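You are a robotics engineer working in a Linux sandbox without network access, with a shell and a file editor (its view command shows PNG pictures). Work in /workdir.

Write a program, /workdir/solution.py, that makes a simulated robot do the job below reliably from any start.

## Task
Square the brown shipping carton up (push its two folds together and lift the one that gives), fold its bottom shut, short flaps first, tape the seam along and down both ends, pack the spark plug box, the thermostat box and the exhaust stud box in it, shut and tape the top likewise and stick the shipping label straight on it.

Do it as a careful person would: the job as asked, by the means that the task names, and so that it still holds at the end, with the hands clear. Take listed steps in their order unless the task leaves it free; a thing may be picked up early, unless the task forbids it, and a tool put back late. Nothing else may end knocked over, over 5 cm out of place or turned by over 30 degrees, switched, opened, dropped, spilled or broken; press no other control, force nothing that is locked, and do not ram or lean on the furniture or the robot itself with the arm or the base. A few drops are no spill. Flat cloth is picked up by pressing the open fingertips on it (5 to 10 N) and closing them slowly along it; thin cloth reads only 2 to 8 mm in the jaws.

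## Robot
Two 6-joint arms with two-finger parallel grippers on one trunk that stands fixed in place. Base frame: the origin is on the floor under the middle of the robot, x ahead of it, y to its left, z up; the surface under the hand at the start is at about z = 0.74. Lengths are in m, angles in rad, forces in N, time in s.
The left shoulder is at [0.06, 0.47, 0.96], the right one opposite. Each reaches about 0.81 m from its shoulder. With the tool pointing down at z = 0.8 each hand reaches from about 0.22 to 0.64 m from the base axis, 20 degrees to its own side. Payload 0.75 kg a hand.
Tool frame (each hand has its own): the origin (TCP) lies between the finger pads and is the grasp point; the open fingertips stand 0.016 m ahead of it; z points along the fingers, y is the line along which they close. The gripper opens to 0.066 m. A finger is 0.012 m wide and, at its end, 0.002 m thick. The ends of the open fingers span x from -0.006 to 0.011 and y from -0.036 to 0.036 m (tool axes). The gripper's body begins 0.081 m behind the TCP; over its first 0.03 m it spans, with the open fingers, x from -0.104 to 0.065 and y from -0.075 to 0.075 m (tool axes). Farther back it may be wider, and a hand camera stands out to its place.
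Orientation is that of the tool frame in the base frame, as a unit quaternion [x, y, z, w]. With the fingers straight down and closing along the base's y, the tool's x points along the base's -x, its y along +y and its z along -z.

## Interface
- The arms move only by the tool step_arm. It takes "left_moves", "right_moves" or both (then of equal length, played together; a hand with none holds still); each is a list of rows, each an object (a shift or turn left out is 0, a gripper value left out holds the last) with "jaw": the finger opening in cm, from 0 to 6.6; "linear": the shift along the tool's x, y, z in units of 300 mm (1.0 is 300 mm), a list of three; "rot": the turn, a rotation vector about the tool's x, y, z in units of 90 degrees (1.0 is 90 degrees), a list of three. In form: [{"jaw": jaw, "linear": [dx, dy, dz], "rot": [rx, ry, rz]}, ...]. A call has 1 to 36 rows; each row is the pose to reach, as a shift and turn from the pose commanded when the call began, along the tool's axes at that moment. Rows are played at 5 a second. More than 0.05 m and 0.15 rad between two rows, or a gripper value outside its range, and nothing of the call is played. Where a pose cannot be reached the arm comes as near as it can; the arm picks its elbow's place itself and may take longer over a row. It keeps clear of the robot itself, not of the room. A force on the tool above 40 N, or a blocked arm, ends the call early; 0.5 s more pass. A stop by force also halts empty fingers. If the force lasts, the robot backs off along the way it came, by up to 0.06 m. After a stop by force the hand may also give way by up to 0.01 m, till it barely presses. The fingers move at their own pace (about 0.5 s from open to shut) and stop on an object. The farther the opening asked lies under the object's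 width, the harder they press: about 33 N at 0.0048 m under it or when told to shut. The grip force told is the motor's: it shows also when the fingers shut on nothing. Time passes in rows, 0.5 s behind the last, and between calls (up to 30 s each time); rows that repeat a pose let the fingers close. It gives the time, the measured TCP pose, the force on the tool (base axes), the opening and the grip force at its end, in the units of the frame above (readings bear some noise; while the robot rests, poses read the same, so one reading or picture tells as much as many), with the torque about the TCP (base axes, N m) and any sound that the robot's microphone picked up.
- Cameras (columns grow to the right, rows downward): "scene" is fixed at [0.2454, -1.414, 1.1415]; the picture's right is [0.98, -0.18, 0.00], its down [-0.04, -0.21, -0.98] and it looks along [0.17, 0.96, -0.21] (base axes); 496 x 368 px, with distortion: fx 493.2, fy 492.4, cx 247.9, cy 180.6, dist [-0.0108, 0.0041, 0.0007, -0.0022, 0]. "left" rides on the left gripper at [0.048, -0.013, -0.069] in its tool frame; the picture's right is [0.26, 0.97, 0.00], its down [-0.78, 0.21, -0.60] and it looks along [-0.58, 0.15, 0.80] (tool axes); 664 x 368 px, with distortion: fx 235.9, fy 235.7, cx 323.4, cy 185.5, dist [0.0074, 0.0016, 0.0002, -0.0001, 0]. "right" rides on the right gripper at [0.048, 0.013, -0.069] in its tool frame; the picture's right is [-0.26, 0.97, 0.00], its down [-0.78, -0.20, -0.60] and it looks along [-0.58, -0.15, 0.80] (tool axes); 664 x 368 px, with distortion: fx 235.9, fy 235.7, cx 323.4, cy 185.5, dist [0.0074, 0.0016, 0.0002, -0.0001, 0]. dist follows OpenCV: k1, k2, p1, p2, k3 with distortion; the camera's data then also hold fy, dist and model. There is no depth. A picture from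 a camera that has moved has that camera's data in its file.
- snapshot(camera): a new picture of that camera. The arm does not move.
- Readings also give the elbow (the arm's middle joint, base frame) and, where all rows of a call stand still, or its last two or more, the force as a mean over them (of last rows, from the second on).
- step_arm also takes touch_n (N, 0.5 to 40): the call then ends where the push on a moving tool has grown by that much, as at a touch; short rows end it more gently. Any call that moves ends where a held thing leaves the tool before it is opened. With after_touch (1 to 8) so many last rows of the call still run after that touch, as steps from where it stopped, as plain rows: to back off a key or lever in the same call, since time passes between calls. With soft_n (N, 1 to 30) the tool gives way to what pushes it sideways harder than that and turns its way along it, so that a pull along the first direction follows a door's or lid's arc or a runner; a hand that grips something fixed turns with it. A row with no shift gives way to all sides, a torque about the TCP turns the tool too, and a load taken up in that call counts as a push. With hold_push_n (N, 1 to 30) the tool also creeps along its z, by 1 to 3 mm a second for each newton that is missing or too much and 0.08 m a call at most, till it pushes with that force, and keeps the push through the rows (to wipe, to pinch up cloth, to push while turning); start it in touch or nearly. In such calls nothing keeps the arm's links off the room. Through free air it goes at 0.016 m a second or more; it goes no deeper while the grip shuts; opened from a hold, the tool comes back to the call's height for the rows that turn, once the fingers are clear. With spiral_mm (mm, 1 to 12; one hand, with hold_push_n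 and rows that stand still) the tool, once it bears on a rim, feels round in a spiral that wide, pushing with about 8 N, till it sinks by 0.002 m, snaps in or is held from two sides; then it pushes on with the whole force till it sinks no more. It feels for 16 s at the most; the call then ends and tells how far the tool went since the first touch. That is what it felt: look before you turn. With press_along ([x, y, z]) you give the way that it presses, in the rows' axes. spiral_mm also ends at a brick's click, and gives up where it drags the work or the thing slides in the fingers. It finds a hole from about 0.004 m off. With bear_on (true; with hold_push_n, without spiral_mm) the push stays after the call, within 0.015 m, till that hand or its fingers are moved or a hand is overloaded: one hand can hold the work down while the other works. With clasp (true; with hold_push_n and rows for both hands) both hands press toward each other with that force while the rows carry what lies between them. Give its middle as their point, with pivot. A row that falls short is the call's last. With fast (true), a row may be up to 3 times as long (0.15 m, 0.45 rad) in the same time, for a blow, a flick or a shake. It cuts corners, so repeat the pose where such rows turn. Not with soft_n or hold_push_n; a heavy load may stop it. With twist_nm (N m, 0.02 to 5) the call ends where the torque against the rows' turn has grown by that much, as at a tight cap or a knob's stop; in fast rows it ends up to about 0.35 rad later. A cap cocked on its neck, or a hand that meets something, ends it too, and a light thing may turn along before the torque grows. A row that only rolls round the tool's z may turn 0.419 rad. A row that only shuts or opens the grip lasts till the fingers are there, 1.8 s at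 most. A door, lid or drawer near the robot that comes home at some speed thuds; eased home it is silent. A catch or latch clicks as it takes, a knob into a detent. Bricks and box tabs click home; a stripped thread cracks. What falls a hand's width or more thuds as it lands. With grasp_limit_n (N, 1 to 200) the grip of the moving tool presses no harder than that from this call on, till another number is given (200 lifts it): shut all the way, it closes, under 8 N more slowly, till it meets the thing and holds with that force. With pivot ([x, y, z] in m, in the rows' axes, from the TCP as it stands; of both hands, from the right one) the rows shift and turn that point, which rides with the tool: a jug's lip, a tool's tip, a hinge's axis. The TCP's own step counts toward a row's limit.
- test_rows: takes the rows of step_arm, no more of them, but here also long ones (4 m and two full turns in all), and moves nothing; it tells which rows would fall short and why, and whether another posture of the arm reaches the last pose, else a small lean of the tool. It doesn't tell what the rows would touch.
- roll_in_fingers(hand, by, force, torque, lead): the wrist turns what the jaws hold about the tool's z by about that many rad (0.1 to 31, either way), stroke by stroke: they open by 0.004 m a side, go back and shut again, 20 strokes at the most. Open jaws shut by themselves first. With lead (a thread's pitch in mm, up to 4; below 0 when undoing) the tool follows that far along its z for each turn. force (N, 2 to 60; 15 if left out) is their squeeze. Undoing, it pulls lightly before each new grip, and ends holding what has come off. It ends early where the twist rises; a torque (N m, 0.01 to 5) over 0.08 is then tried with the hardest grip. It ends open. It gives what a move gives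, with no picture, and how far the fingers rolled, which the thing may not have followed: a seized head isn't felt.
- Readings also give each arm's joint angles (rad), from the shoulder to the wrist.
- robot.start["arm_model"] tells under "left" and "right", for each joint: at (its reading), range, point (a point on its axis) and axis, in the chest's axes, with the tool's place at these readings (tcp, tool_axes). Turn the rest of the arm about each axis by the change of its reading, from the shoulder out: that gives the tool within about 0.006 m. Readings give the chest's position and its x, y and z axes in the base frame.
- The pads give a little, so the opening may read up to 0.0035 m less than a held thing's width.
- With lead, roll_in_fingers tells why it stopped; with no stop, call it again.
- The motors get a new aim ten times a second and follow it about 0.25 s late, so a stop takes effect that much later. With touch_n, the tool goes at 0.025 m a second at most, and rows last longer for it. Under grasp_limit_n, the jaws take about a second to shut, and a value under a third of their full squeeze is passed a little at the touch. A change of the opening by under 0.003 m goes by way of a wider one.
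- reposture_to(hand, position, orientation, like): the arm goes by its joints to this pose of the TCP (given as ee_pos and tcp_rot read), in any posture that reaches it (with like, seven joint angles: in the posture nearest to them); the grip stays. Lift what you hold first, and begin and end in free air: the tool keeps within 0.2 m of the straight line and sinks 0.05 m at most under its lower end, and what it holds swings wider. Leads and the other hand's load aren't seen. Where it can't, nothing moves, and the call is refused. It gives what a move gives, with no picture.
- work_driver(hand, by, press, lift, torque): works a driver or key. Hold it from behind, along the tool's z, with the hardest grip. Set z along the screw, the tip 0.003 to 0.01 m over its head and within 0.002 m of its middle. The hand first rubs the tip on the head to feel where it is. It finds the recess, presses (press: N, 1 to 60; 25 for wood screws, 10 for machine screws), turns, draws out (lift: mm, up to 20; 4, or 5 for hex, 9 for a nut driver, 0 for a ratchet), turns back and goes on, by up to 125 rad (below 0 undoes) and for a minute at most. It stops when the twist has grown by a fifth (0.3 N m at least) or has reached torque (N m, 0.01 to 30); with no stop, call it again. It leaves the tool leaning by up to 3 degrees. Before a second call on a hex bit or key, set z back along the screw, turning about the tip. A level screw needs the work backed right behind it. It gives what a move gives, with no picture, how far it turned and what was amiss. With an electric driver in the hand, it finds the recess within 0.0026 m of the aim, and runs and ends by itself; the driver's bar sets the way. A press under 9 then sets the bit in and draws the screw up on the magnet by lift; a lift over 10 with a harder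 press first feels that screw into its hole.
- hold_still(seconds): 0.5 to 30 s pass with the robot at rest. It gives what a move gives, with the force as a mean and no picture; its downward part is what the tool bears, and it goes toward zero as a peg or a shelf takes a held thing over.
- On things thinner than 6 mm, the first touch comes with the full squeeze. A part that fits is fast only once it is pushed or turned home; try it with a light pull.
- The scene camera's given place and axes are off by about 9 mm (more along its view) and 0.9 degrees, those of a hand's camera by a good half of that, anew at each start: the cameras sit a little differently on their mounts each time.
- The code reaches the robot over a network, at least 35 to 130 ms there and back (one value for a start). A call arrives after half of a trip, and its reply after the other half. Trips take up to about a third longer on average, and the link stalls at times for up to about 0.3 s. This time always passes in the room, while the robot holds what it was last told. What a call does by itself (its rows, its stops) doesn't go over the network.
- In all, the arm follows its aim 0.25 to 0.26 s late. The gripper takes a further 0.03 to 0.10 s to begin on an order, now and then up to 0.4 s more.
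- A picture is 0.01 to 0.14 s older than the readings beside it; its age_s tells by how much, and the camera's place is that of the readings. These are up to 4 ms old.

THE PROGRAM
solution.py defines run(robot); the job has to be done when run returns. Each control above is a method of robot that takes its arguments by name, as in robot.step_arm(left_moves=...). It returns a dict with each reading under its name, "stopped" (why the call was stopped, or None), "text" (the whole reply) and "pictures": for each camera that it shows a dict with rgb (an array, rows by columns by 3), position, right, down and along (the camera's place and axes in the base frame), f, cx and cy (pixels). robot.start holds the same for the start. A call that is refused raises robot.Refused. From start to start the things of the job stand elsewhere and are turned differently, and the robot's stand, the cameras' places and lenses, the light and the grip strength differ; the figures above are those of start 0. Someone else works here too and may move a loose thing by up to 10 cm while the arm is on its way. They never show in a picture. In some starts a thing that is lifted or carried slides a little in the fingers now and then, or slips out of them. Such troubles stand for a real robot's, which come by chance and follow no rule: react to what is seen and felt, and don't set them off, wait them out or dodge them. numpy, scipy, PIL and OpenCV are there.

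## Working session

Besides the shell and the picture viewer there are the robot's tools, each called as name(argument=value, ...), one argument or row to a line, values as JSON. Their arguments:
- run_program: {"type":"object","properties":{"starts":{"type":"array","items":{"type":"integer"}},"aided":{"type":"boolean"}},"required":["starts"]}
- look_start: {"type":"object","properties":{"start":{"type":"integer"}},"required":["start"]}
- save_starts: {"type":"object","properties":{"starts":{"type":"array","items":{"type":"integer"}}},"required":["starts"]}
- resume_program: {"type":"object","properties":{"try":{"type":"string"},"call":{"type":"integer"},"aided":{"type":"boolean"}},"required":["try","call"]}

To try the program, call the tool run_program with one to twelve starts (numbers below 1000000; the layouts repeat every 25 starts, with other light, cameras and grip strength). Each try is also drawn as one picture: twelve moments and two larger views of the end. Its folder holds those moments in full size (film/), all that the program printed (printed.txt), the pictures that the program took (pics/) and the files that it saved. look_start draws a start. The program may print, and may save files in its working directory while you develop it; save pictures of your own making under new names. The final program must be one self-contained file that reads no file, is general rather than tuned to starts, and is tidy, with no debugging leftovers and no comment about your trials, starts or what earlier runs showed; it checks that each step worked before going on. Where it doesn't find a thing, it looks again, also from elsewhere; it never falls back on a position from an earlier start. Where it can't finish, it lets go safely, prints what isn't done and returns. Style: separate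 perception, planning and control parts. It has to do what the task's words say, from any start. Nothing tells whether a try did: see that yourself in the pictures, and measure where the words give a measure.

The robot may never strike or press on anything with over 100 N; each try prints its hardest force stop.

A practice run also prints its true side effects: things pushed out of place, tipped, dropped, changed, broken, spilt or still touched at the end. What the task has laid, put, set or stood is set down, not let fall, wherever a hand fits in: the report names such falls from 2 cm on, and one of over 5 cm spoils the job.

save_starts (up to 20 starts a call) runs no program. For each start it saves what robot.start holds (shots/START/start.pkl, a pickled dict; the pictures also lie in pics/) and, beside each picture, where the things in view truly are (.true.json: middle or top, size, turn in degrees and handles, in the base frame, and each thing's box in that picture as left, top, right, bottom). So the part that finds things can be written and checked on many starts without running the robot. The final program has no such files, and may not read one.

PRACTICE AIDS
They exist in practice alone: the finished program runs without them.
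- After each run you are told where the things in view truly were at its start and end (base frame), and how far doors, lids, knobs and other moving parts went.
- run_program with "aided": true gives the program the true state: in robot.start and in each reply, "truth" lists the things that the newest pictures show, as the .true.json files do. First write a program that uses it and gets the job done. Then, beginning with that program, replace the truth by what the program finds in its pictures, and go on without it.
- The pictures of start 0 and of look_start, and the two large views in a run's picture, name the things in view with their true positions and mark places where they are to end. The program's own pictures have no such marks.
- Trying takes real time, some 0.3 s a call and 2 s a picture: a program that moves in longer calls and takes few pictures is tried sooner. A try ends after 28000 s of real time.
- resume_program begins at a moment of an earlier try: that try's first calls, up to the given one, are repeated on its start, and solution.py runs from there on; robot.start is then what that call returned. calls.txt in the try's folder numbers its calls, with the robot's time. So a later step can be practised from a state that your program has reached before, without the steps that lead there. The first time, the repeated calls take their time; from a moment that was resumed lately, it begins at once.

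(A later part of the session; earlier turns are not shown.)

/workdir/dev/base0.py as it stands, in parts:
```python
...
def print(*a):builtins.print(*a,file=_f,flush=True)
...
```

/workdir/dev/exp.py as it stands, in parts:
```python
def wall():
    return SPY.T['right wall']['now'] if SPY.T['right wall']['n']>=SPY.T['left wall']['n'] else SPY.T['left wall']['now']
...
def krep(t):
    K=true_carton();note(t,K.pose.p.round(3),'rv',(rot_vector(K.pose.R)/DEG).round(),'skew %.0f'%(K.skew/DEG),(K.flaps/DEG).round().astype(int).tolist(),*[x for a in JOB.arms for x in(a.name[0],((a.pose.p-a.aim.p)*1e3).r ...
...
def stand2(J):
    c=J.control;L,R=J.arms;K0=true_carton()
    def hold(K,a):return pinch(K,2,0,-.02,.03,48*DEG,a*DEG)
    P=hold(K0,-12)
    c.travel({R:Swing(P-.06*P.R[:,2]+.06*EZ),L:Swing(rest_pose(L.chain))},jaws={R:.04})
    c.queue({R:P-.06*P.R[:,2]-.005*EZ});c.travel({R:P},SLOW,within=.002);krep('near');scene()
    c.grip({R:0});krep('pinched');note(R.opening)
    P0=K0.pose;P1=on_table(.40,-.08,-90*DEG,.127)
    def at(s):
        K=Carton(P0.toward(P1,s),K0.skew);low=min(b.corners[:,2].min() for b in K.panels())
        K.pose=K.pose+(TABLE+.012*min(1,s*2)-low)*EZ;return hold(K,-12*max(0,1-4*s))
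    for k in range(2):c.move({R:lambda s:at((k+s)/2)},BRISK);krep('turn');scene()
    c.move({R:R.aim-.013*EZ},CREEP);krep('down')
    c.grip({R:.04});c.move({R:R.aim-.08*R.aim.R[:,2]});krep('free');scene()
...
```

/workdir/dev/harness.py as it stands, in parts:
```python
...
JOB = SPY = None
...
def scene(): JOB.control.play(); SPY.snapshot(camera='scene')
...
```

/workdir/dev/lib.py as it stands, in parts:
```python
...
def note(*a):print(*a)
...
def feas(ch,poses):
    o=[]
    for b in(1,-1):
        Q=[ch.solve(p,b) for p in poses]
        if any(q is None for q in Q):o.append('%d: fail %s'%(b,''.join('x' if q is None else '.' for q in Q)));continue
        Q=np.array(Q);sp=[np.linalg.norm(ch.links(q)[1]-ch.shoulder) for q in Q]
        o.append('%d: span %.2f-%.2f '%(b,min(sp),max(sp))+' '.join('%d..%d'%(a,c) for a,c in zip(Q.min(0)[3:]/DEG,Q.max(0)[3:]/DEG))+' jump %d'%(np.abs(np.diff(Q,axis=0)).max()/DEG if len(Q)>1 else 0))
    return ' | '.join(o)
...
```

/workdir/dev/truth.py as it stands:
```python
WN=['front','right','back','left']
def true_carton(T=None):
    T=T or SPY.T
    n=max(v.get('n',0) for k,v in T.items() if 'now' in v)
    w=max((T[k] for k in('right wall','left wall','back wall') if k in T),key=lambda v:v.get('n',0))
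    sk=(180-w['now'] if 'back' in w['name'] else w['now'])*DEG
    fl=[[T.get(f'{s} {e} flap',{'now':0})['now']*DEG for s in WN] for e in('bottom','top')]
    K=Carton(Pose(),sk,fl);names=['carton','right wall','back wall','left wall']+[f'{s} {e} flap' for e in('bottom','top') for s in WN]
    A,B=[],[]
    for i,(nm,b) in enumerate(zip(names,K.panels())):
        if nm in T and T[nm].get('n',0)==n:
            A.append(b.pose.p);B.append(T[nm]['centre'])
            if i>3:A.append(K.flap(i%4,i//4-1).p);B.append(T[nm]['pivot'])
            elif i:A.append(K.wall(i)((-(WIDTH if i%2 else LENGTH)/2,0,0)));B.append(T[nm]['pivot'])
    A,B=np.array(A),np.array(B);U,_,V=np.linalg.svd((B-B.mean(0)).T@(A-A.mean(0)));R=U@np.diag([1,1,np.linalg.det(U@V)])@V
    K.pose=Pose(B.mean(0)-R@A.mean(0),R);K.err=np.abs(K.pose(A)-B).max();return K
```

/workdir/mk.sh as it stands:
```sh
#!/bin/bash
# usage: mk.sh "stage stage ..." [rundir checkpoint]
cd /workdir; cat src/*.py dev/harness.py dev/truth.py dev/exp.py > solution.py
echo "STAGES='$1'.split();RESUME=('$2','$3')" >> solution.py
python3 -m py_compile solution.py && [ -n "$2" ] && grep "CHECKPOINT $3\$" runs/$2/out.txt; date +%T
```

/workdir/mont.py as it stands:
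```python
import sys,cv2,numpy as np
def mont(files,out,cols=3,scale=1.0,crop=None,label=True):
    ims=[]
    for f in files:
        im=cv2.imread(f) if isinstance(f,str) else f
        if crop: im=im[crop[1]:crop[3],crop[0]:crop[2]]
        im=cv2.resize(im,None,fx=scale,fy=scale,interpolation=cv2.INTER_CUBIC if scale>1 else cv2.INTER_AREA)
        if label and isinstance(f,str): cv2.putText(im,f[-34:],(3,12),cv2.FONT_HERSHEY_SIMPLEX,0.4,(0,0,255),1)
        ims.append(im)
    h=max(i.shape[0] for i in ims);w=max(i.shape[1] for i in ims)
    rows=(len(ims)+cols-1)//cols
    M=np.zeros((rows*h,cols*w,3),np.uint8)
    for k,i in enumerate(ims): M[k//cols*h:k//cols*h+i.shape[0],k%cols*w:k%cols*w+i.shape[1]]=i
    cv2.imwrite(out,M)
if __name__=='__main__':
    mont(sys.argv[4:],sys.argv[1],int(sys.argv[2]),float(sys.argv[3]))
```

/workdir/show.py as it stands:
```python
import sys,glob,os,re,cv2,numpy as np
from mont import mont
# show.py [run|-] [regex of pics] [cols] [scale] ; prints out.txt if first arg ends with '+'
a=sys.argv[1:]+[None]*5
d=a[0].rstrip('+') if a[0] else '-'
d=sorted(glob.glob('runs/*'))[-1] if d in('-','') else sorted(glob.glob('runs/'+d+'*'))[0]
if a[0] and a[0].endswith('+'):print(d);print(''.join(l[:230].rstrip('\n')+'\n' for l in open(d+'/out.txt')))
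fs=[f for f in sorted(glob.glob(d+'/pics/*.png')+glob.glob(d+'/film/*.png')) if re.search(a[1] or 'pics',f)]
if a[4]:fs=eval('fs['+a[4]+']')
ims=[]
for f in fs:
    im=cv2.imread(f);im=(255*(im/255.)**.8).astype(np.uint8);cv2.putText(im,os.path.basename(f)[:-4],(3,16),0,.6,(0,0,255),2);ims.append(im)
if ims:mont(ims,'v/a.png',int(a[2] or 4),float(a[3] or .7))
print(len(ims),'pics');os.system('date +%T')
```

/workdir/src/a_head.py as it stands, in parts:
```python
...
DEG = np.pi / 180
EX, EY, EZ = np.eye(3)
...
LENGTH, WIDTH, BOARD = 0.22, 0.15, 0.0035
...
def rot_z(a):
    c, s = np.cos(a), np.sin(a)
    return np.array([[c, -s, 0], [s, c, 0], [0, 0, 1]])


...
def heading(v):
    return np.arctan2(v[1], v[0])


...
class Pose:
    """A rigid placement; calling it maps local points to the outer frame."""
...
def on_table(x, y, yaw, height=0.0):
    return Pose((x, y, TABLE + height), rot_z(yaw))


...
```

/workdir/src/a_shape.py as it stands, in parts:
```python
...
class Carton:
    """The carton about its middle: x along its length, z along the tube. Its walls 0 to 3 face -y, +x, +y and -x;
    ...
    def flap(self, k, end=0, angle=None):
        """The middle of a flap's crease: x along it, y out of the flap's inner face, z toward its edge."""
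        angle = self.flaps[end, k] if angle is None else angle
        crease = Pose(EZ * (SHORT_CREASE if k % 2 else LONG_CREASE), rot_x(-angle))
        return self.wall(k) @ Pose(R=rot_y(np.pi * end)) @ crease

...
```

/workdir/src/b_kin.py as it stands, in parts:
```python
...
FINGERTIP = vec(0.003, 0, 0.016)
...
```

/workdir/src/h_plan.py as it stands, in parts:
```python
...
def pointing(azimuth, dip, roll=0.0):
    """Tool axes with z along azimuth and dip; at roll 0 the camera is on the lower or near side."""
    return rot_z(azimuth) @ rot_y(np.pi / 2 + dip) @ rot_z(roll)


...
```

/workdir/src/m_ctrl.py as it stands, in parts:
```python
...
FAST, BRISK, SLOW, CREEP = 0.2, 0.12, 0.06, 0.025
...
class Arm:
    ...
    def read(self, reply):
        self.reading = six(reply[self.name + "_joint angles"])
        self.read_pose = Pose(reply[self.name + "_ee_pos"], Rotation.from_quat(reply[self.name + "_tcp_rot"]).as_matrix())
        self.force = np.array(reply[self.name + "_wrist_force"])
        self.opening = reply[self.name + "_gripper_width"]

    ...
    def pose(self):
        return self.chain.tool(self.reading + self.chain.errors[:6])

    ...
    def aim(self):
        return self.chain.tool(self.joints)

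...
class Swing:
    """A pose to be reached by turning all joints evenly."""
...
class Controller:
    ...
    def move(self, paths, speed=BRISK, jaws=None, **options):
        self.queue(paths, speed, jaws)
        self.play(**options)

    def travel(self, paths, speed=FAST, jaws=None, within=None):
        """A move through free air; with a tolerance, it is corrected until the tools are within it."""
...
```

```bash
cd /workdir && python3 show.py + pics 4 .8
```

```text
22:52:24
runs/024_start14
[67 125s] near [0.397 -0.149 0.815] rv [77 -55 -55] skew 72 [[0, 0, 0, 0], [0, 0, 0, 0]] l [-0 1 -6] [4 -1 -4] r [-0 1 -1] [8 1 -16]
[69 126s] pinched [0.397 -0.147 0.815] rv [76 -55 -56] skew 70 [[0, 0, -9, 0], [1, 0, 0, 0]] l [0 1 -6] [3 -0 -3] r [-0 1 0] [6 2 -6]
[69 126s] 0.0027
[70 130s] turn [0.402 -0.122 0.893] rv [39 -30 -78] skew 72 [[0, 0, 0, 0], [1, 0, 0, 0]] l [0 1 -5] [3 -1 -2] r [1 -4 -1] [-12 -6 -2]
[72 133s] turn [0.404 -0.09 0.872] rv [-0 -2 -90] skew 72 [[0, 0, -1, 0], [1, 0, 0, 0]] l [1 1 -5] [4 -1 -1] r [4 -7 1] [-17 -6 -2]
[74 135s] down [0.403 -0.089 0.868] rv [-1 -0 -90] skew 72 [[0, 0, 1, 0], [1, 0, 0, 0]] l [1 1 -5] [4 -1 -1] r [4 -7 7] [2 -2 10]
[76 138s] free [0.403 -0.091 0.866] rv [-0 0 -90] skew 72 [[0, 0, 1, 0], [1, 0, 0, 0]] l [0 1 -4] [3 -1 -2] r [3 -6 1] [-0 2 -9]
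[77 138s] cpu 0.2
[78 139s] CHECKPOINT stand2
[82 149s] 30 [0.406 -0.09 0.866] rv [-0 0 -92] skew 79 [[-2, 24, -2, 24], [1, 0, 0, 0]] l [6 5 -0] [-14 17 -1] r [3 -4 0] [-13 -10 -2]
[83 151s] 60 [0.407 -0.089 0.866] rv [-0 0 -94] skew 86 [[-2, 54, -2, 54], [1, 0, 0, 0]] l [5 5 1] [-14 18 2] r [5 -3 2] [-13 -11 2]
[84 153s] 90 [0.406 -0.087 0.866] rv [-0 -0 -94] skew 87 [[-2, 84, -2, 84], [2, 0, 0, 0]] l [3 3 5] [-9 13 4] r [4 -0 5] [-13 -10 3]
[86 155s] 20 [0.404 -0.088 0.866] rv [-0 -0 -93] skew 86 [[-2, 42, -2, 42], [2, 0, 0, 0]] l [-1 -3 -10] [17 -13 -1] r [-0 -3 -0] [16 6 -2]
[88 158s] 115 [0.406 -0.089 0.866] rv [-0 0 -95] skew 87 [[-2, 94, -2, 107], [0, 0, 1, 0]] l [3 -1 6] [-13 14 2] r [5 2 21] [-12 -15 24]
[90 161s] 30 [0.405 -0.087 0.866] rv [-0 0 -93] skew 86 [[-2, 49, -1, 55], [0, 0, 1, 0]] l [-1 -2 -11] [16 -14 -2] r [1 -2 -1] [15 6 -1]
[93 161s] cpu 0.3
[94 162s] CHECKPOINT short1

10 pics
```

View /workdir/v/a.png

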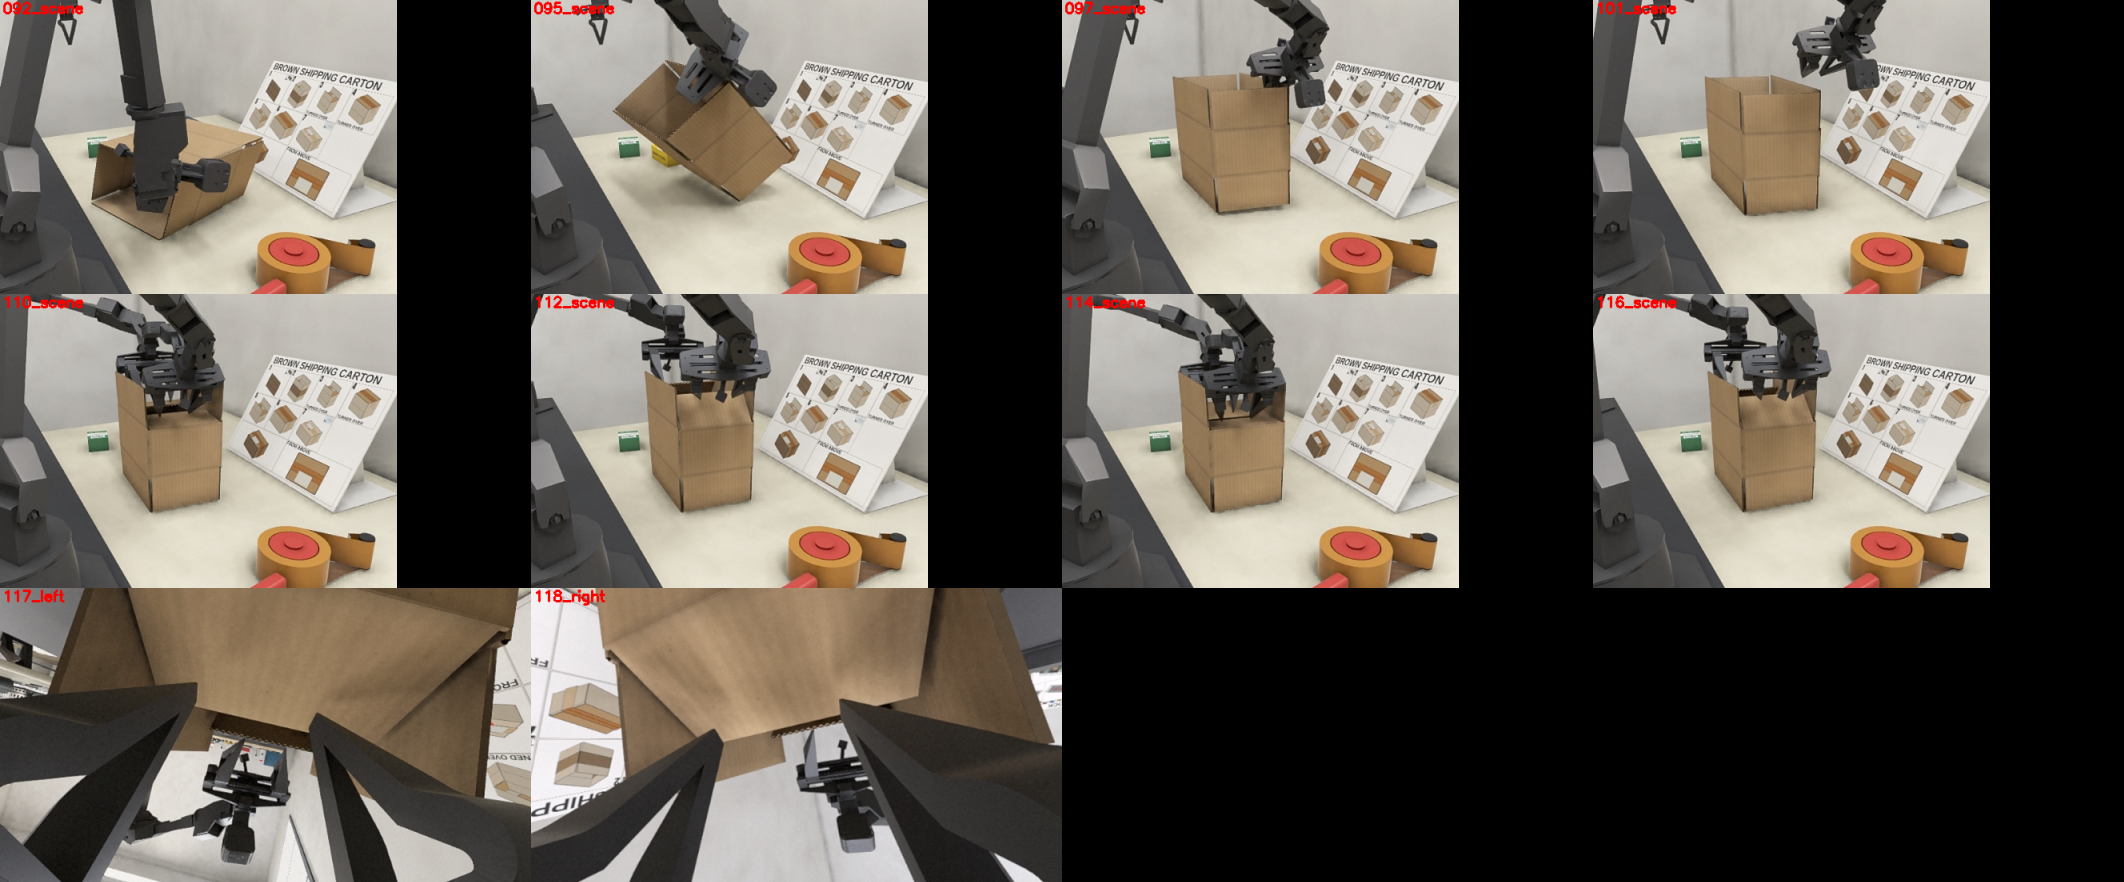

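```bash
cd /workdir && cat >> dev/exp.py <<'E'
def short2(J):
    c=J.control;L,R=J.arms;K0=true_carton();WK={L:3,R:1}
    def hand(a,ang,gap=0):
        K=Carton(K0.pose@Pose(R=rot_z(np.interp(ang,[0,70],[0,-.25*(np.pi/2-K0.skew)]))),np.interp(ang,[0,70],[K0.skew,np.pi/2]));W=K.wall(WK[a])
        r=np.interp(ang,[0,45,90,150],[.055,.055,.04,.034]);dip=np.interp(ang,[0,90,130],[45,70,85])
        RR=pointing(heading(W.R[:,1]),dip*DEG,-a.chain.side*90*DEG)
        return Pose(K.flap(WK[a],0,ang*DEG)((0,-BOARD-.002-gap,r))-RR@FINGERTIP,RR)
    c.travel({a:Swing(hand(a,0,gap=.05)+.04*EZ) for a in J.arms},jaws={L:.002,R:.002})
    c.travel({a:hand(a,0,gap=.01) for a in J.arms},SLOW,within=.002)
    A=[0,90,130,60,145,70,160,70]
    for p,q in zip(A,A[1:]):
        try:c.move({a:(lambda s,a=a:hand(a,p+s*(q-p))) for a in J.arms},SLOW);krep(q)
        except Blocked:krep('blocked');break
        if q==90:K0=true_carton()
        if q in(130,70):scene()
    c.move({a:a.aim-.1*a.aim.R[:,2] for a in J.arms});scene();krep('end')
def long1(J):
    c=J.control;L,R=J.arms;K=true_carton();WK={L:0,R:2}
    def hand(a,ang,gap=0):
        F=K.flap(WK[a],0,ang*DEG);W=K.wall(WK[a])
        RR=pointing(heading(W.R[:,0])+np.interp(ang,[0,70],[25,0])*DEG,50*DEG)
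        return Pose(F((0,-BOARD-.003-gap,.058))-RR@FINGERTIP,RR)
    c.travel({a:Swing(hand(a,0,gap=.02)+.06*EZ) for a in J.arms},jaws={L:.002,R:.002})
    c.travel({a:hand(a,0,gap=.012) for a in J.arms},SLOW,within=.002)
    A=[0,10,20,30,45,70,88,20]
    for p,q in zip(A,A[1:]):
        c.move({a:(lambda s,a=a:hand(a,p+s*(q-p))) for a in J.arms},SLOW);krep(q)
        if q in(20,88):scene()
E
./mk.sh "stand2 short2 long1" 024_start14 stand2 && Q=1 python3 dev/dry.py
```

```text
[78 139s] CHECKPOINT stand2
22:53:03
ck short2 93
 in reach
    raise Failure(f"the {self.name} arm cannot reach {np.round(pose.p, 3)}")
sol.Failure: the right arm cannot reach [ 0.509 -0.105  1.049]

f hasattr(JOB, name) else lambda: globals()[name](JOB))()
  File "/workdir/solution.py", line 971, in <lambda>
    (getattr(JOB, name) if hasattr(JOB, name) else lambda: globals()[name](JOB))()
  File "/workdir/solution.py", line 1147, in long1
    c.travel({a:Swing(hand(a,0,gap=.02)+.06*EZ) for a in J.arms},jaws={L:.002,R:.002})
  File "/workdir/solution.py", line 861, in travel
    self.move(paths, speed, jaws)
  File "/workdir/solution.py", line 856, in move
    self.queue(paths, speed, jaws)
  File "/workdir/solution.py", line 809, in queue
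    tracks = {arm: arm.track(path) for arm, path in paths.items()}
  File "/workdir/solution.py", line 756, in track
    last = self.reach(path.pose, path.bend)
  File "/workdir/solution.py", line 765, in reach
    raise Failure(f"the {self.name} arm cannot reach {np.round(pose.p, 3)}")
sol.Failure: the right arm cannot reach [0.509 -0.105 1.049]

79 [32 26 72 45 75  4] [ 14 -10 120  48  53   8]
80 [36 30 73 47 68  3] [ 20  -2 121  53  44   5]
81 [49 44 49 15 73 42] [35 14 98 18 56 31]
82 [53 58 25  3 94 48] [40 20 91  4 65 43]
84 [47 38 57 23 67 35] [ 32  10 102  28  53  25]
85 [52 54 33  3 89 47] [39 20 93  4 63 42]
86 [48 40 54 20 69 39] [ 33  12 100  25  54  26]
88 [52 52 38  3 86 47] [39 20 95  4 62 42]
89 [48 40 54 20 69 39] [ 33  12 100  25  54  26]
91 [45 32 50 20 81 39] [28  3 94 23 70 27]
```

```bash
cd /workdir && sed -i 's/RR=pointing(heading(W.R\[:,0\])+np.interp(ang,\[0,70\],\[25,0\])\*DEG,50\*DEG)/RR=pointing(heading(W.R[:,0])+np.interp(ang,[0,70],[25,0])*DEG,50*DEG,-a.chain.side*90*DEG)/; s/F((0,-BOARD-.003-gap,.058))/F((0,-BOARD-.005-gap,.058))/' dev/exp.py; ./mk.sh "stand2 short2 long1" 024_start14 stand2 && python3 dev/dry.py
```

```text
[78 139s] CHECKPOINT stand2
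22:53:12
ck short2 93
 in reach
    raise Failure(f"the {self.name} arm cannot reach {np.round(pose.p, 3)}")
sol.Failure: the right arm cannot reach [ 0.515 -0.106  1.047]

f hasattr(JOB, name) else lambda: globals()[name](JOB))()
  File "/workdir/solution.py", line 971, in <lambda>
    (getattr(JOB, name) if hasattr(JOB, name) else lambda: globals()[name](JOB))()
  File "/workdir/solution.py", line 1147, in long1
    c.travel({a:Swing(hand(a,0,gap=.02)+.06*EZ) for a in J.arms},jaws={L:.002,R:.002})
  File "/workdir/solution.py", line 861, in travel
    self.move(paths, speed, jaws)
  File "/workdir/solution.py", line 856, in move
    self.queue(paths, speed, jaws)
  File "/workdir/solution.py", line 809, in queue
    tracks = {arm: arm.track(path) for arm, path in paths.items()}
  File "/workdir/solution.py", line 756, in track
    last = self.reach(path.pose, path.bend)
  File "/workdir/solution.py", line 765, in reach
    raise Failure(f"the {self.name} arm cannot reach {np.round(pose.p, 3)}")
sol.Failure: the right arm cannot reach [0.515 -0.106 1.047]
```

resume_program(
  try="024_start14",
  call=78,
  aided=true,
)

```text
start 14: the program ran to its end; ended at 149 s after 7 calls; force stops 0; side effects: pc carton left bottom is still touched; pc carton right bottom is still touched; picture: runs/025_start14/film.png
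truly, at the start (base frame, m): brown shipping carton middle [0.38, -0.102, 0.742], turned -72.0 degrees; spark plug box middle [0.412, 0.134, 0.76], turned -172.0 degrees; brown shipping carton inside top [0.338, -0.117, 0.818], turned -72.0 degrees; thermostat box middle [0.337, 0.244, 0.76], turned -13.0 degrees; exhaust stud box middle [0.561, 0.061, 0.755], turned 36.0 degrees; shipping label middle [0.55, 0.197, 0.815], turned -88.0 degrees; brown shipping carton left wall middle [0.369, -0.069, 0.748], turned to 2.0 degrees (shut 90.0, open 0.0); brown shipping carton left bottom flap middle [0.288, -0.096, 0.748], turned to 0.0 degrees (shut 90.0, open 0.0); brown shipping carton front bottom flap middle [0.296, -0.131, 0.742], turned to 0.0 degrees (shut 90.0, open 0.0); brown shipping carton left top flap middle [0.449, -0.042, 0.748], turned to 0.0 degrees (shut 90.0, open 0.0); brown shipping carton front top flap middle [0.464, -0.074, 0.742], turned to 0.0 degrees (shut 90.0, open 0.0); brown shipping carton back wall middle [0.427, -0.245, 0.751], turned to 178.0 degrees (shut 90.0, open 0.0); brown shipping carton back bottom flap middle [0.343, -0.273, 0.751], turned to 0.0 degrees (shut 90.0, open 0.0); brown shipping carton back top flap middle [0.512, -0.216, 0.751], turned to 0.0 degrees (shut 90.0, open 0.0); brown shipping carton right wall middle [0.439, -0.278, 0.744], turned to 2.0 degrees (shut 90.0, open 0.0); brown shipping carton right bottom flap middle [0.358, -0.305, 0.744], turned to -0.0 degrees (shut 90.0, open 0.0)
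truly, at the end (base frame, m): brown shipping carton middle [0.329, -0.08, 0.866], turned -95.0 degrees; spark plug box middle [0.412, 0.134, 0.76], turned -172.0 degrees; brown shipping carton inside top [0.405, -0.086, 0.911], turned -95.0 degrees; thermostat box middle [0.337, 0.244, 0.76], turned -13.0 degrees; exhaust stud box middle [0.561, 0.061, 0.755], turned 36.0 degrees; shipping label middle [0.55, 0.197, 0.815], turned -88.0 degrees; brown shipping carton right bottom flap middle [0.4, -0.165, 0.923], turned to 75.5 degrees (shut 90.0, open 0.0); brown shipping carton left bottom flap middle [0.41, -0.015, 0.924], turned to 73.5 degrees (shut 90.0, open 0.0); brown shipping carton right wall middle [0.395, -0.201, 0.866], turned to 87.0 degrees (shut 90.0, open 0.0); brown shipping carton left wall middle [0.415, 0.021, 0.866], turned to 87.0 degrees (shut 90.0, open 0.0); brown shipping carton back bottom flap middle [0.482, -0.1, 0.955], turned to -1.8 degrees (shut 90.0, open 0.0); brown shipping carton front bottom flap middle [0.328, -0.08, 0.955], turned to -1.5 degrees (shut 90.0, open 0.0); brown shipping carton back wall middle [0.481, -0.1, 0.866], turned to 93.0 degrees (shut 90.0, open 0.0); brown shipping carton right top flap middle [0.395, -0.201, 0.781], turned to -0.0 degrees (shut 90.0, open 0.0); brown shipping carton left top flap middle [0.415, 0.021, 0.781], turned to 0.0 degrees (shut 90.0, open 0.0); brown shipping carton back top flap middle [0.482, -0.1, 0.778], turned to -1.1 degrees (shut 90.0, open 0.0)
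truly, parts that move: brown shipping carton left wall turns from 90 (shut) to 0 (open) degrees: 2 at the start, 2 to 87 on the way, 87 at the end; brown shipping carton left bottom flap turns from 90 (shut) to 0 (open) degrees: 0 at the start, 0 to 73.5 on the way, 73.5 at the end; brown shipping carton front bottom flap turns from 90 (shut) to 0 (open) degrees: 0 at the start, -1.5 to 0.4 on the way, -1.5 at the end; brown shipping carton left top flap turns from 90 (shut) to 0 (open) degrees: 0 at the start, 0 to 0 on the way, 0 at the end; brown shipping carton front top flap turns from 90 (shut) to 0 (open) degrees: 0 at the start, 0 to 2.5 on the way, 2.5 at the end; brown shipping carton back wall turns from 90 (shut) to 0 (open) degrees: 178 at the start, 93 to 178 on the way, 93 at the end; brown shipping carton back bottom flap turns from 90 (shut) to 0 (open) degrees: 0 at the start, -8.8 to 0.9 on the way, -1.8 at the end; brown shipping carton back top flap turns from 90 (shut) to 0 (open) degrees: 0 at the start, -1.1 to 0.1 on the way, -1.1 at the end
ach
    raise Failure(f"the {self.name} arm cannot reach {np.round(pose.p, 3)}")
<run_path>.Failure: the left arm cannot reach [ 0.416 -0.011  0.911]
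```

```bash
cd /workdir && python3 show.py + pics 4 .8
```

```text
22:54:55
runs/025_start14
[82 148s] 90 [0.405 -0.09 0.866] rv [0 -0 -95] skew 87 [[-2, 75, -2, 73], [1, 0, -1, 0]] l [1 -2 12] [-16 17 1] r [4 4 10] [-10 -6 7]
[82 148s] Traceback (most recent call last):
  File "solution.py", line 971, in run
    (getattr(JOB, name) if hasattr(JOB, name) else lambda: globals()[name](JOB))()
  File "solution.py", line 971, in <lambda>
    (getattr(JOB, name) if hasattr(JOB, name) else lambda: globals()[name](JOB))()
  File "solution.py", line 1136, in short2
    try:c.move({a:(lambda s,a=a:hand(a,p+s*(q-p))) for a in J.arms},SLOW);krep(q)
  File "solution.py", line 856, in move
    self.queue(paths, speed, jaws)
  File "solution.py", line 813, in queue
    joints = np.([track(share) for share in shares])
  File "solution.py", line 760, in <lambda>
    return lambda share: self.reach(path(share), np.sign(first[4]))
  File "solution.py", line 765, in reach
    raise Failure(f"the {self.name} arm cannot reach {np.round(pose.p, 3)}")
<run_path>.Failure: the left arm cannot reach [0.416 -0.011 0.911]


3 pics
```

View /workdir/v/a.png

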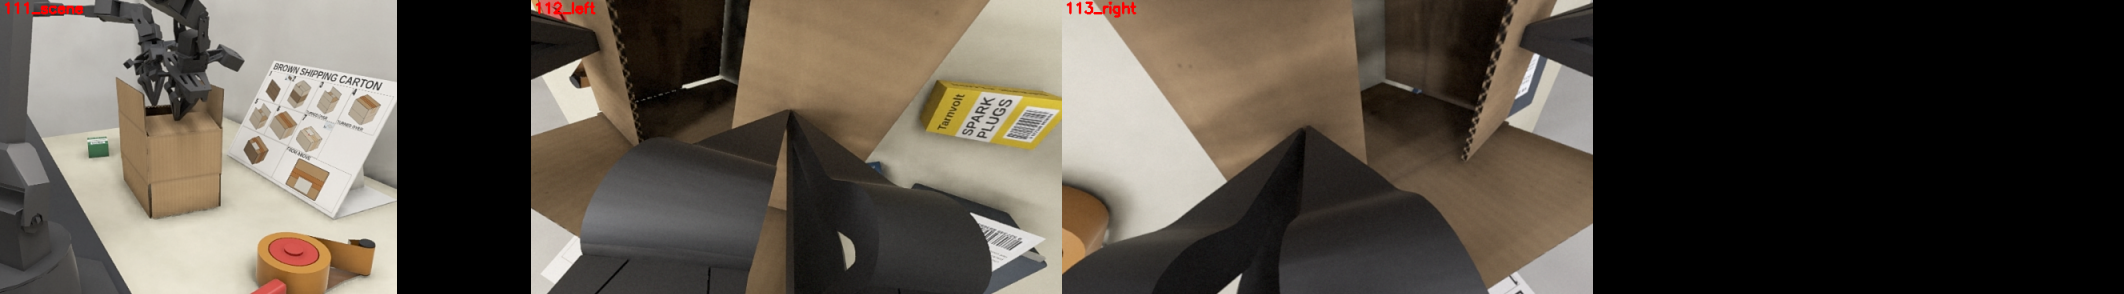

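```bash
cd /workdir && python3 - <<'E'
s=open('dev/exp.py').read()
s=s.replace("P1=on_table(.40,-.08,-90*DEG,.127)","P1=on_table(.37,-.035,-86*DEG,.127)")
s=s.replace("""        try:c.move({a:(lambda s,a=a:hand(a,p+s*(q-p))) for a in J.arms},SLOW);krep(q)
""","""        try:push({a:(lambda s,a=a:hand(a,p+s*(q-p))) for a in J.arms},2 if q>p else 0);krep(q)
""")
s=s.replace("hand(a,0,gap=.02)+.06*EZ","hand(a,0,gap=.02)+.045*EZ")
s+='''
BIAS={}
def push(paths,n=1,speed=SLOW):
    c=JOB.control;B={a:BIAS.get(a,np.zeros(3)) for a in paths}
    c.move({a:(lambda s,a=a:paths[a](s)+B[a]*(1 if n else 1-s)) for a in paths},speed)
    for a in paths:BIAS[a]=B[a]*(n>0)
    for k in range(n):
        for a in paths:BIAS[a]=np.clip(BIAS[a]+paths[a](1).p-a.pose.p,-.025,.025)
        c.move({a:paths[a](1)+BIAS[a] for a in paths},CREEP)
    if n:note('   left over',*[((a.pose.p-paths[a](1).p)*1e3).round() for a in paths])
'''
open('dev/exp.py','w').write(s)
E
./mk.sh "over5 stand2 short2 long1" 022_start14 over5 && python3 dev/dry.py | head -5
cat > dev/t6.py <<'E'
exec(open('/workdir/dev/lib.py').read())
K=Carton(on_table(.375,-.045,-90*DEG,.127))
for ch,k in((LC,0),(RC,2),(LC,2),(RC,0)):
  for roll in(-90,0,90):
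    ps=[]
    for ang,gap,z in((0,.02,.045),(0,0,0),(30,0,0),(60,0,0),(90,0,0)):
        F=K.flap(k,0,ang*DEG);sg=1 if (k==0)==(ch is LC) else -1
        RR=pointing(-ch.side*90*DEG+sg*np.interp(ang,[0,70],[25,0])*DEG,50*DEG,roll*DEG);ps.append(Pose(F((0,-BOARD-.003-gap,.058))-RR@FINGERTIP+z*EZ,RR))
    print(ch.name,k,roll,feas(ch,ps))
E
python3 dev/t6.py
```

```text
[63 116s] CHECKPOINT over5
22:55:08
ck stand2 76
ck short2 99
765, in reach
    raise Failure(f"the {self.name} arm cannot reach {np.round(pose.p, 3)}")
sol.Failure: the left arm cannot reach [0.269 0.009 0.768]
left 0 -90 1: span 0.46-0.50 -2..36 32..42 30..94 jump 29 | -1: fail xx...
left 0 0 1: span 0.47-0.50 -3..35 32..42 -58..5 jump 29 | -1: fail xx...
left 0 90 1: span 0.46-0.50 -3..36 32..42 -149..-84 jump 29 | -1: fail xx...
right 2 -90 1: fail xxx.. | -1: fail x....
right 2 0 1: fail x.... | -1: fail x....
right 2 90 1: fail x.... | -1: fail xxx..
left 2 -90 1: fail xx... | -1: fail xx...
left 2 0 1: fail xx... | -1: fail xx...
left 2 90 1: fail xx... | -1: fail xx...
right 0 -90 1: span 0.39-0.43 2..44 27..41 -164..-93 jump 32 | -1: fail xx...
right 0 0 1: span 0.39-0.44 2..43 27..41 -74..-3 jump 32 | -1: fail xx...
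right 0 90 1: span 0.39-0.44 3..44 27..41 15..85 jump 32 | -1: fail xx...
```

```bash
cd /workdir && sed -i 's/np.interp(ang,\[0,70\],\[25,0\])\*DEG,50\*DEG,-a.chain/np.interp(ang,[0,70],[25,10] if a is L else [0,-10])*DEG,48*DEG,-a.chain/' dev/exp.py; ./mk.sh "over5 stand2 short2 long1" 022_start14 over5
```

```text
[63 116s] CHECKPOINT over5
22:55:16
```

resume_program(
  try="022_start14",
  call=63,
  aided=true,
)

```text
start 14: the program ran to its end; ended at 197 s after 56 calls; force stops 0; side effects: none; picture: runs/026_start14/film.png
truly, at the start (base frame, m): brown shipping carton middle [0.38, -0.102, 0.742], turned -72.0 degrees; spark plug box middle [0.412, 0.134, 0.76], turned -172.0 degrees; brown shipping carton inside top [0.338, -0.117, 0.818], turned -72.0 degrees; thermostat box middle [0.337, 0.244, 0.76], turned -13.0 degrees; exhaust stud box middle [0.561, 0.061, 0.755], turned 36.0 degrees; shipping label middle [0.55, 0.197, 0.815], turned -88.0 degrees; brown shipping carton left wall middle [0.369, -0.069, 0.748], turned to 2.0 degrees (shut 90.0, open 0.0); brown shipping carton left bottom flap middle [0.288, -0.096, 0.748], turned to 0.0 degrees (shut 90.0, open 0.0); brown shipping carton front bottom flap middle [0.296, -0.131, 0.742], turned to 0.0 degrees (shut 90.0, open 0.0); brown shipping carton left top flap middle [0.449, -0.042, 0.748], turned to 0.0 degrees (shut 90.0, open 0.0); brown shipping carton front top flap middle [0.464, -0.074, 0.742], turned to 0.0 degrees (shut 90.0, open 0.0); brown shipping carton back wall middle [0.427, -0.245, 0.751], turned to 178.0 degrees (shut 90.0, open 0.0); brown shipping carton back bottom flap middle [0.343, -0.273, 0.751], turned to 0.0 degrees (shut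 90.0, open 0.0); brown shipping carton back top flap middle [0.512, -0.216, 0.751], turned to 0.0 degrees (shut 90.0, open 0.0); brown shipping carton right wall middle [0.439, -0.278, 0.744], turned to 2.0 degrees (shut 90.0, open 0.0); brown shipping carton right bottom flap middle [0.358, -0.305, 0.744], turned to -0.0 degrees (shut 90.0, open 0.0)
truly, at the end (base frame, m): brown shipping carton middle [0.296, -0.029, 0.866], turned -98.0 degrees; spark plug box middle [0.412, 0.134, 0.76], turned -172.0 degrees; brown shipping carton inside top [0.373, -0.039, 0.911], turned -98.0 degrees; thermostat box middle [0.337, 0.244, 0.76], turned -13.0 degrees; exhaust stud box middle [0.561, 0.061, 0.755], turned 36.0 degrees; shipping label middle [0.55, 0.197, 0.815], turned -88.0 degrees; brown shipping carton front bottom flap middle [0.321, -0.032, 0.946], turned to 40.1 degrees (shut 90.0, open 0.0); brown shipping carton back bottom flap middle [0.425, -0.053, 0.947], turned to 37.5 degrees (shut 90.0, open 0.0); brown shipping carton left bottom flap middle [0.381, 0.031, 0.914], turned to 89.5 degrees (shut 90.0, open 0.0); brown shipping carton back wall middle [0.448, -0.056, 0.866], turned to 92.6 degrees (shut 90.0, open 0.0); brown shipping carton right bottom flap middle [0.364, -0.115, 0.914], turned to 89.4 degrees (shut 90.0, open 0.0); brown shipping carton left wall middle [0.387, 0.069, 0.866], turned to 87.4 degrees (shut 90.0, open 0.0); brown shipping carton right wall middle [0.357, -0.153, 0.866], turned to 87.4 degrees (shut 90.0, open 0.0); brown shipping carton front top flap middle [0.298, -0.029, 0.778], turned to 1.8 degrees (shut 90.0, open 0.0); brown shipping carton back top flap middle [0.447, -0.056, 0.778], turned to 1.4 degrees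 (shut 90.0, open 0.0); brown shipping carton left top flap middle [0.387, 0.069, 0.782], turned to 0.0 degrees (shut 90.0, open 0.0)
truly, parts that move: brown shipping carton left wall turns from 90 (shut) to 0 (open) degrees: 2 at the start, 2 to 91.7 on the way, 87.4 at the end; brown shipping carton left bottom flap turns from 90 (shut) to 0 (open) degrees: 0 at the start, 0 to 152.2 on the way, 89.5 at the end; brown shipping carton front bottom flap turns from 90 (shut) to 0 (open) degrees: 0 at the start, -1.5 to 80.7 on the way, 40.1 at the end; brown shipping carton left top flap turns from 90 (shut) to 0 (open) degrees: 0 at the start, 0 to 0 on the way, 0 at the end; brown shipping carton front top flap turns from 90 (shut) to 0 (open) degrees: 0 at the start, 0 to 4 on the way, 1.8 at the end; brown shipping carton back wall turns from 90 (shut) to 0 (open) degrees: 178 at the start, 88.3 to 178 on the way, 92.6 at the end; brown shipping carton back bottom flap turns from 90 (shut) to 0 (open) degrees: 0 at the start, -8.8 to 76.2 on the way, 37.5 at the end; brown shipping carton back top flap turns from 90 (shut) to 0 (open) degrees: 0 at the start, -1.1 to 1.9 on the way, 1.4 at the end
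ck stand2 78
ck short2 104
ck long1 119
```

```bash
cd /workdir && python3 show.py + pics 4 .8 4:
```

```text
22:57:56
runs/026_start14
[67 125s] near [0.397 -0.149 0.815] rv [77 -55 -55] skew 72 [[0, 0, 0, 0], [0, 0, 0, 0]] l [-0 1 -6] [4 -1 -4] r [-0 1 -1] [8 1 -16]
[69 126s] pinched [0.397 -0.147 0.815] rv [76 -55 -56] skew 70 [[0, 0, -9, 0], [1, 0, 0, 0]] l [0 1 -6] [3 -0 -3] r [-0 1 0] [6 2 -6]
[69 126s] 0.0027
[70 130s] turn [0.389 -0.1 0.892] rv [39 -30 -75] skew 71 [[0, 0, 0, 0], [1, 0, 0, 0]] l [0 1 -5] [3 -1 -2] r [3 -3 -1] [-13 -6 -2]
[72 133s] turn [0.374 -0.043 0.872] rv [-0 -2 -86] skew 72 [[0, 0, 0, 0], [1, 0, 0, 0]] l [1 1 -5] [4 -1 -1] r [4 -5 -0] [-16 -9 -2]
[74 134s] down [0.373 -0.042 0.868] rv [-1 -0 -86] skew 72 [[0, 0, 1, 0], [1, 0, 0, 0]] l [1 1 -5] [4 -1 -1] r [4 -5 6] [5 -0 10]
[76 138s] free [0.372 -0.043 0.866] rv [0 -0 -86] skew 72 [[0, 0, 1, 0], [1, 0, 0, 0]] l [0 1 -4] [3 -1 -2] r [4 -6 0] [-1 2 -9]
[77 138s] cpu 0.2
[78 139s] CHECKPOINT stand2
[86 152s]    left over [-1 1 -2] [-2 -1 -1]
[86 152s] 90 [0.374 -0.042 0.866] rv [-0 -0 -89] skew 87 [[-2, 90, -2, 90], [2, 0, -1, 0]] l [-1 -4 7] [-4 -0 1] r [0 1 5] [-1 1 -5]
[89 156s]    left over [0 1 -2] [1 -1 0]
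[89 156s] 130 [0.377 -0.041 0.866] rv [-0 -0 -89] skew 87 [[-2, 128, -2, 128], [0, 0, 1, 0]] l [0 -2 2] [-13 16 -1] r [1 1 4] [-6 -3 -1]
[91 159s] 60 [0.377 -0.04 0.866] rv [-0 0 -89] skew 87 [[-2, 71, -2, 72], [0, 0, 1, 0]] l [-1 -1 -12] [11 -12 -1] r [2 -3 -2] [15 11 0]
[94 164s]    left over [-2 1 -2] [1 -1 -0]
[94 164s] 145 [0.377 -0.04 0.866] rv [-0 0 -89] skew 87 [[-1, 145, -2, 142], [0, 0, 1, 0]] l [-4 -4 -5] [-5 1 -6] r [1 1 5] [11 14 4]
[95 167s] 70 [0.377 -0.041 0.866] rv [0 0 -89] skew 87 [[-1, 80, -1, 86], [0, 0, 1, 0]] l [-1 -2 -11] [14 -15 1] r [1 -3 -3] [15 13 -0]
[99 172s]    left over [-1 0 1] [-0 2 1]
[99 172s] 160 [0.376 -0.04 0.867] rv [0 0 -89] skew 88 [[-1, 152, -1, 152], [1, 0, 0, 0]] l [-8 -9 -5] [-5 -3 -8] r [-0 6 5] [14 20 1]
[100 176s] 70 [0.378 -0.043 0.866] rv [-0 0 -90] skew 87 [[-1, 90, -1, 92], [1, 0, 1, 0]] l [-1 -1 -11] [14 -15 1] r [2 -3 -2] [14 11 -1]
[103 178s] end [0.378 -0.043 0.866] rv [-0 0 -90] skew 87 [[-1, 90, -1, 92], [1, 0, 1, 0]] l [-1 -1 -11] [-2 0 -9] r [3 -4 -3] [-1 2 -9]
[103 178s] cpu 0.5
[104 179s] CHECKPOINT short2
[109 185s] 10 [0.377 -0.041 0.866] rv [0 0 -99] skew 92 [[5, 88, 8, 88], [1, 0, 0, 0]] l [-5 -1 -2] [-11 15 -4] r [5 -3 -2] [23 12 1]
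[110 187s] 20 [0.376 -0.042 0.866] rv [0 -0 -99] skew 90 [[11, 88, 13, 88], [1, 0, 0, 0]] l [-10 -4 -2] [-14 14 -3] r [9 -6 -1] [25 11 0]
[112 188s] 30 [0.375 -0.043 0.866] rv [0 -0 -99] skew 89 [[19, 88, 18, 88], [1, 0, 0, 0]] l [-13 -4 -1] [-16 14 -1] r [13 -7 1] [23 8 1]
[113 190s] 45 [0.371 -0.043 0.866] rv [-0 0 -98] skew 88 [[39, 88, 30, 88], [3, 0, 0, 0]] l [-10 -4 2] [-15 12 0] r [12 -6 4] [23 9 3]
[114 192s] 70 [0.37 -0.043 0.866] rv [-0 0 -98] skew 88 [[64, 88, 55, 89], [4, 0, 0, 0]] l [-11 -6 3] [-16 10 1] r [10 -4 8] [19 9 4]
[115 193s] 88 [0.373 -0.043 0.866] rv [-0 0 -98] skew 88 [[81, 89, 76, 89], [2, 0, 2, 0]] l [-7 -6 4] [-1 -4 10] r [6 0 10] [5 0 11]
[117 196s] 20 [0.372 -0.042 0.866] rv [-0 0 -98] skew 87 [[40, 89, 38, 90], [2, 0, 1, 0]] l [-0 -1 -6] [10 -15 -0] r [3 -2 -1] [-17 -10 -2]
[118 196s] cpu 0.2
[119 197s] CHECKPOINT long1

7 pics
```

View /workdir/v/a.png

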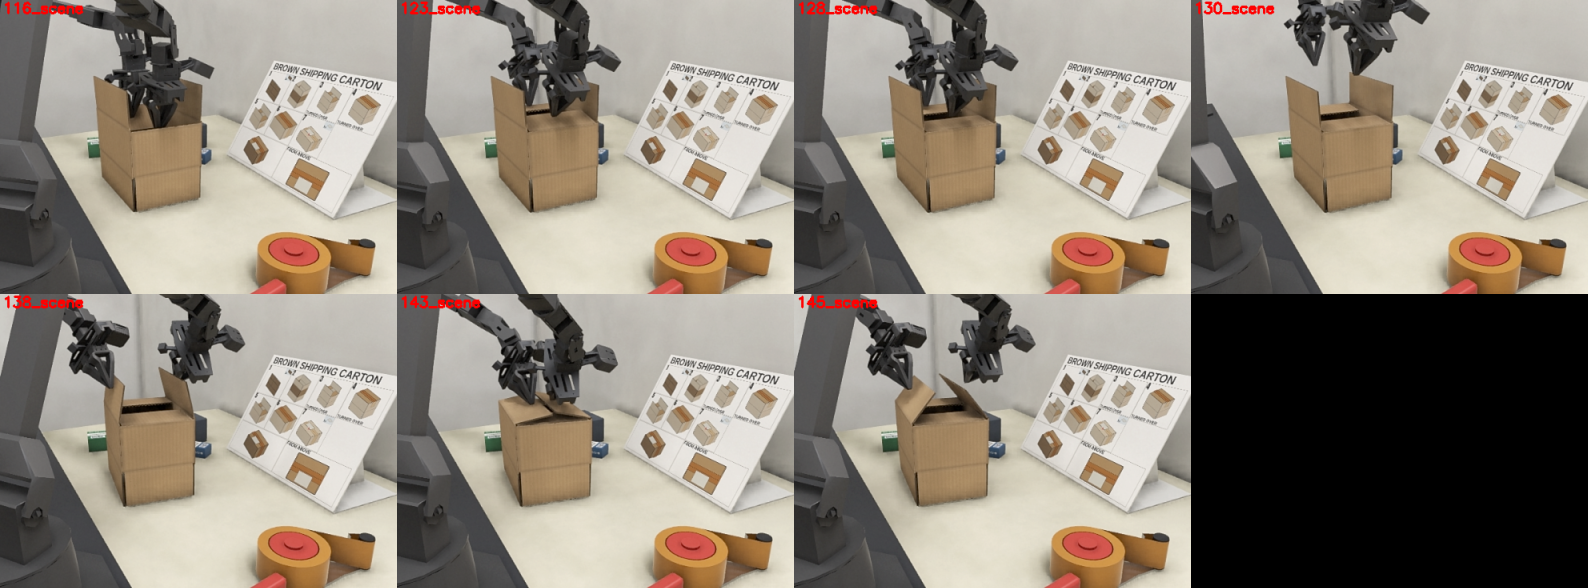

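```bash
cd /workdir && sed -i 's/A=\[0,90,130,60,145,70,160,70\]/A=[0,90,130,60]/; s/A=\[0,10,20,30,45,70,88,20\]/A=[0,10,20,30,45,70,96,20]/' dev/exp.py; ./mk.sh "stand2 short2 long1 guntest" 026_start14 stand2
```

```text
[78 139s] CHECKPOINT stand2
22:58:08
```

resume_program(
  try="026_start14",
  call=78,
  aided=true,
)

```text
start 14: the program ran to its end; ended at 172 s after 25 calls; force stops 1, the hardest at 40 N; side effects: pc carton front bottom is still touched; pc carton back bottom is still touched; picture: runs/027_start14/film.png
truly, at the start (base frame, m): brown shipping carton middle [0.38, -0.102, 0.742], turned -72.0 degrees; spark plug box middle [0.412, 0.134, 0.76], turned -172.0 degrees; brown shipping carton inside top [0.338, -0.117, 0.818], turned -72.0 degrees; thermostat box middle [0.337, 0.244, 0.76], turned -13.0 degrees; exhaust stud box middle [0.561, 0.061, 0.755], turned 36.0 degrees; shipping label middle [0.55, 0.197, 0.815], turned -88.0 degrees; brown shipping carton left wall middle [0.369, -0.069, 0.748], turned to 2.0 degrees (shut 90.0, open 0.0); brown shipping carton left bottom flap middle [0.288, -0.096, 0.748], turned to 0.0 degrees (shut 90.0, open 0.0); brown shipping carton front bottom flap middle [0.296, -0.131, 0.742], turned to 0.0 degrees (shut 90.0, open 0.0); brown shipping carton left top flap middle [0.449, -0.042, 0.748], turned to 0.0 degrees (shut 90.0, open 0.0); brown shipping carton front top flap middle [0.464, -0.074, 0.742], turned to 0.0 degrees (shut 90.0, open 0.0); brown shipping carton back wall middle [0.427, -0.245, 0.751], turned to 178.0 degrees (shut 90.0, open 0.0); brown shipping carton back bottom flap middle [0.343, -0.273, 0.751], turned to 0.0 degrees (shut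 90.0, open 0.0); brown shipping carton back top flap middle [0.512, -0.216, 0.751], turned to 0.0 degrees (shut 90.0, open 0.0); brown shipping carton right wall middle [0.439, -0.278, 0.744], turned to 2.0 degrees (shut 90.0, open 0.0); brown shipping carton right bottom flap middle [0.358, -0.305, 0.744], turned to -0.0 degrees (shut 90.0, open 0.0)
truly, at the end (base frame, m): brown shipping carton middle [0.305, -0.031, 0.866], turned -106.0 degrees; spark plug box middle [0.412, 0.134, 0.76], turned -172.0 degrees; thermostat box middle [0.337, 0.244, 0.76], turned -13.0 degrees; exhaust stud box middle [0.561, 0.061, 0.755], turned 36.0 degrees; shipping label middle [0.55, 0.197, 0.815], turned -88.0 degrees; brown shipping carton front bottom flap middle [0.31, -0.033, 0.955], turned to 7.3 degrees (shut 90.0, open 0.0); brown shipping carton back bottom flap middle [0.447, -0.072, 0.955], turned to 8.8 degrees (shut 90.0, open 0.0); brown shipping carton right bottom flap middle [0.359, -0.125, 0.924], turned to 73.6 degrees (shut 90.0, open 0.0); brown shipping carton back wall middle [0.453, -0.074, 0.866], turned to 90.2 degrees (shut 90.0, open 0.0); brown shipping carton left bottom flap middle [0.4, 0.02, 0.925], turned to 71.6 degrees (shut 90.0, open 0.0); brown shipping carton right wall middle [0.349, -0.16, 0.866], turned to 89.8 degrees (shut 90.0, open 0.0); brown shipping carton left wall middle [0.41, 0.055, 0.866], turned to 89.8 degrees (shut 90.0, open 0.0); brown shipping carton front top flap middle [0.306, -0.032, 0.778], turned to 1.1 degrees (shut 90.0, open 0.0); brown shipping carton back top flap middle [0.452, -0.074, 0.778], turned to 1.0 degrees (shut 90.0, open 0.0); brown shipping carton right top flap middle [0.348, -0.16,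 0.782], turned to -0.0 degrees (shut 90.0, open 0.0); brown shipping carton left top flap middle [0.41, 0.055, 0.782], turned to 0.0 degrees (shut 90.0, open 0.0)
truly, parts that move: brown shipping carton left wall turns from 90 (shut) to 0 (open) degrees: 2 at the start, 2 to 89.8 on the way, 89.8 at the end; brown shipping carton left bottom flap turns from 90 (shut) to 0 (open) degrees: 0 at the start, 0 to 129.3 on the way, 71.6 at the end; brown shipping carton front bottom flap turns from 90 (shut) to 0 (open) degrees: 0 at the start, -1.5 to 8.4 on the way, 7.3 at the end; brown shipping carton left top flap turns from 90 (shut) to 0 (open) degrees: 0 at the start, 0 to 0 on the way, 0 at the end; brown shipping carton front top flap turns from 90 (shut) to 0 (open) degrees: 0 at the start, -0.6 to 2.7 on the way, 1.1 at the end; brown shipping carton back wall turns from 90 (shut) to 0 (open) degrees: 178 at the start, 90.2 to 178 on the way, 90.2 at the end; brown shipping carton back bottom flap turns from 90 (shut) to 0 (open) degrees: 0 at the start, -8.8 to 9.2 on the way, 8.8 at the end; brown shipping carton back top flap turns from 90 (shut) to 0 (open) degrees: 0 at the start, -0.2 to 1.6 on the way, 1 at the end
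ck short2 92
 row 5 (left hand): the force on the tool passed its limit at 40 N (the readings are from after the stop); the commanded pose is now the measured one
```

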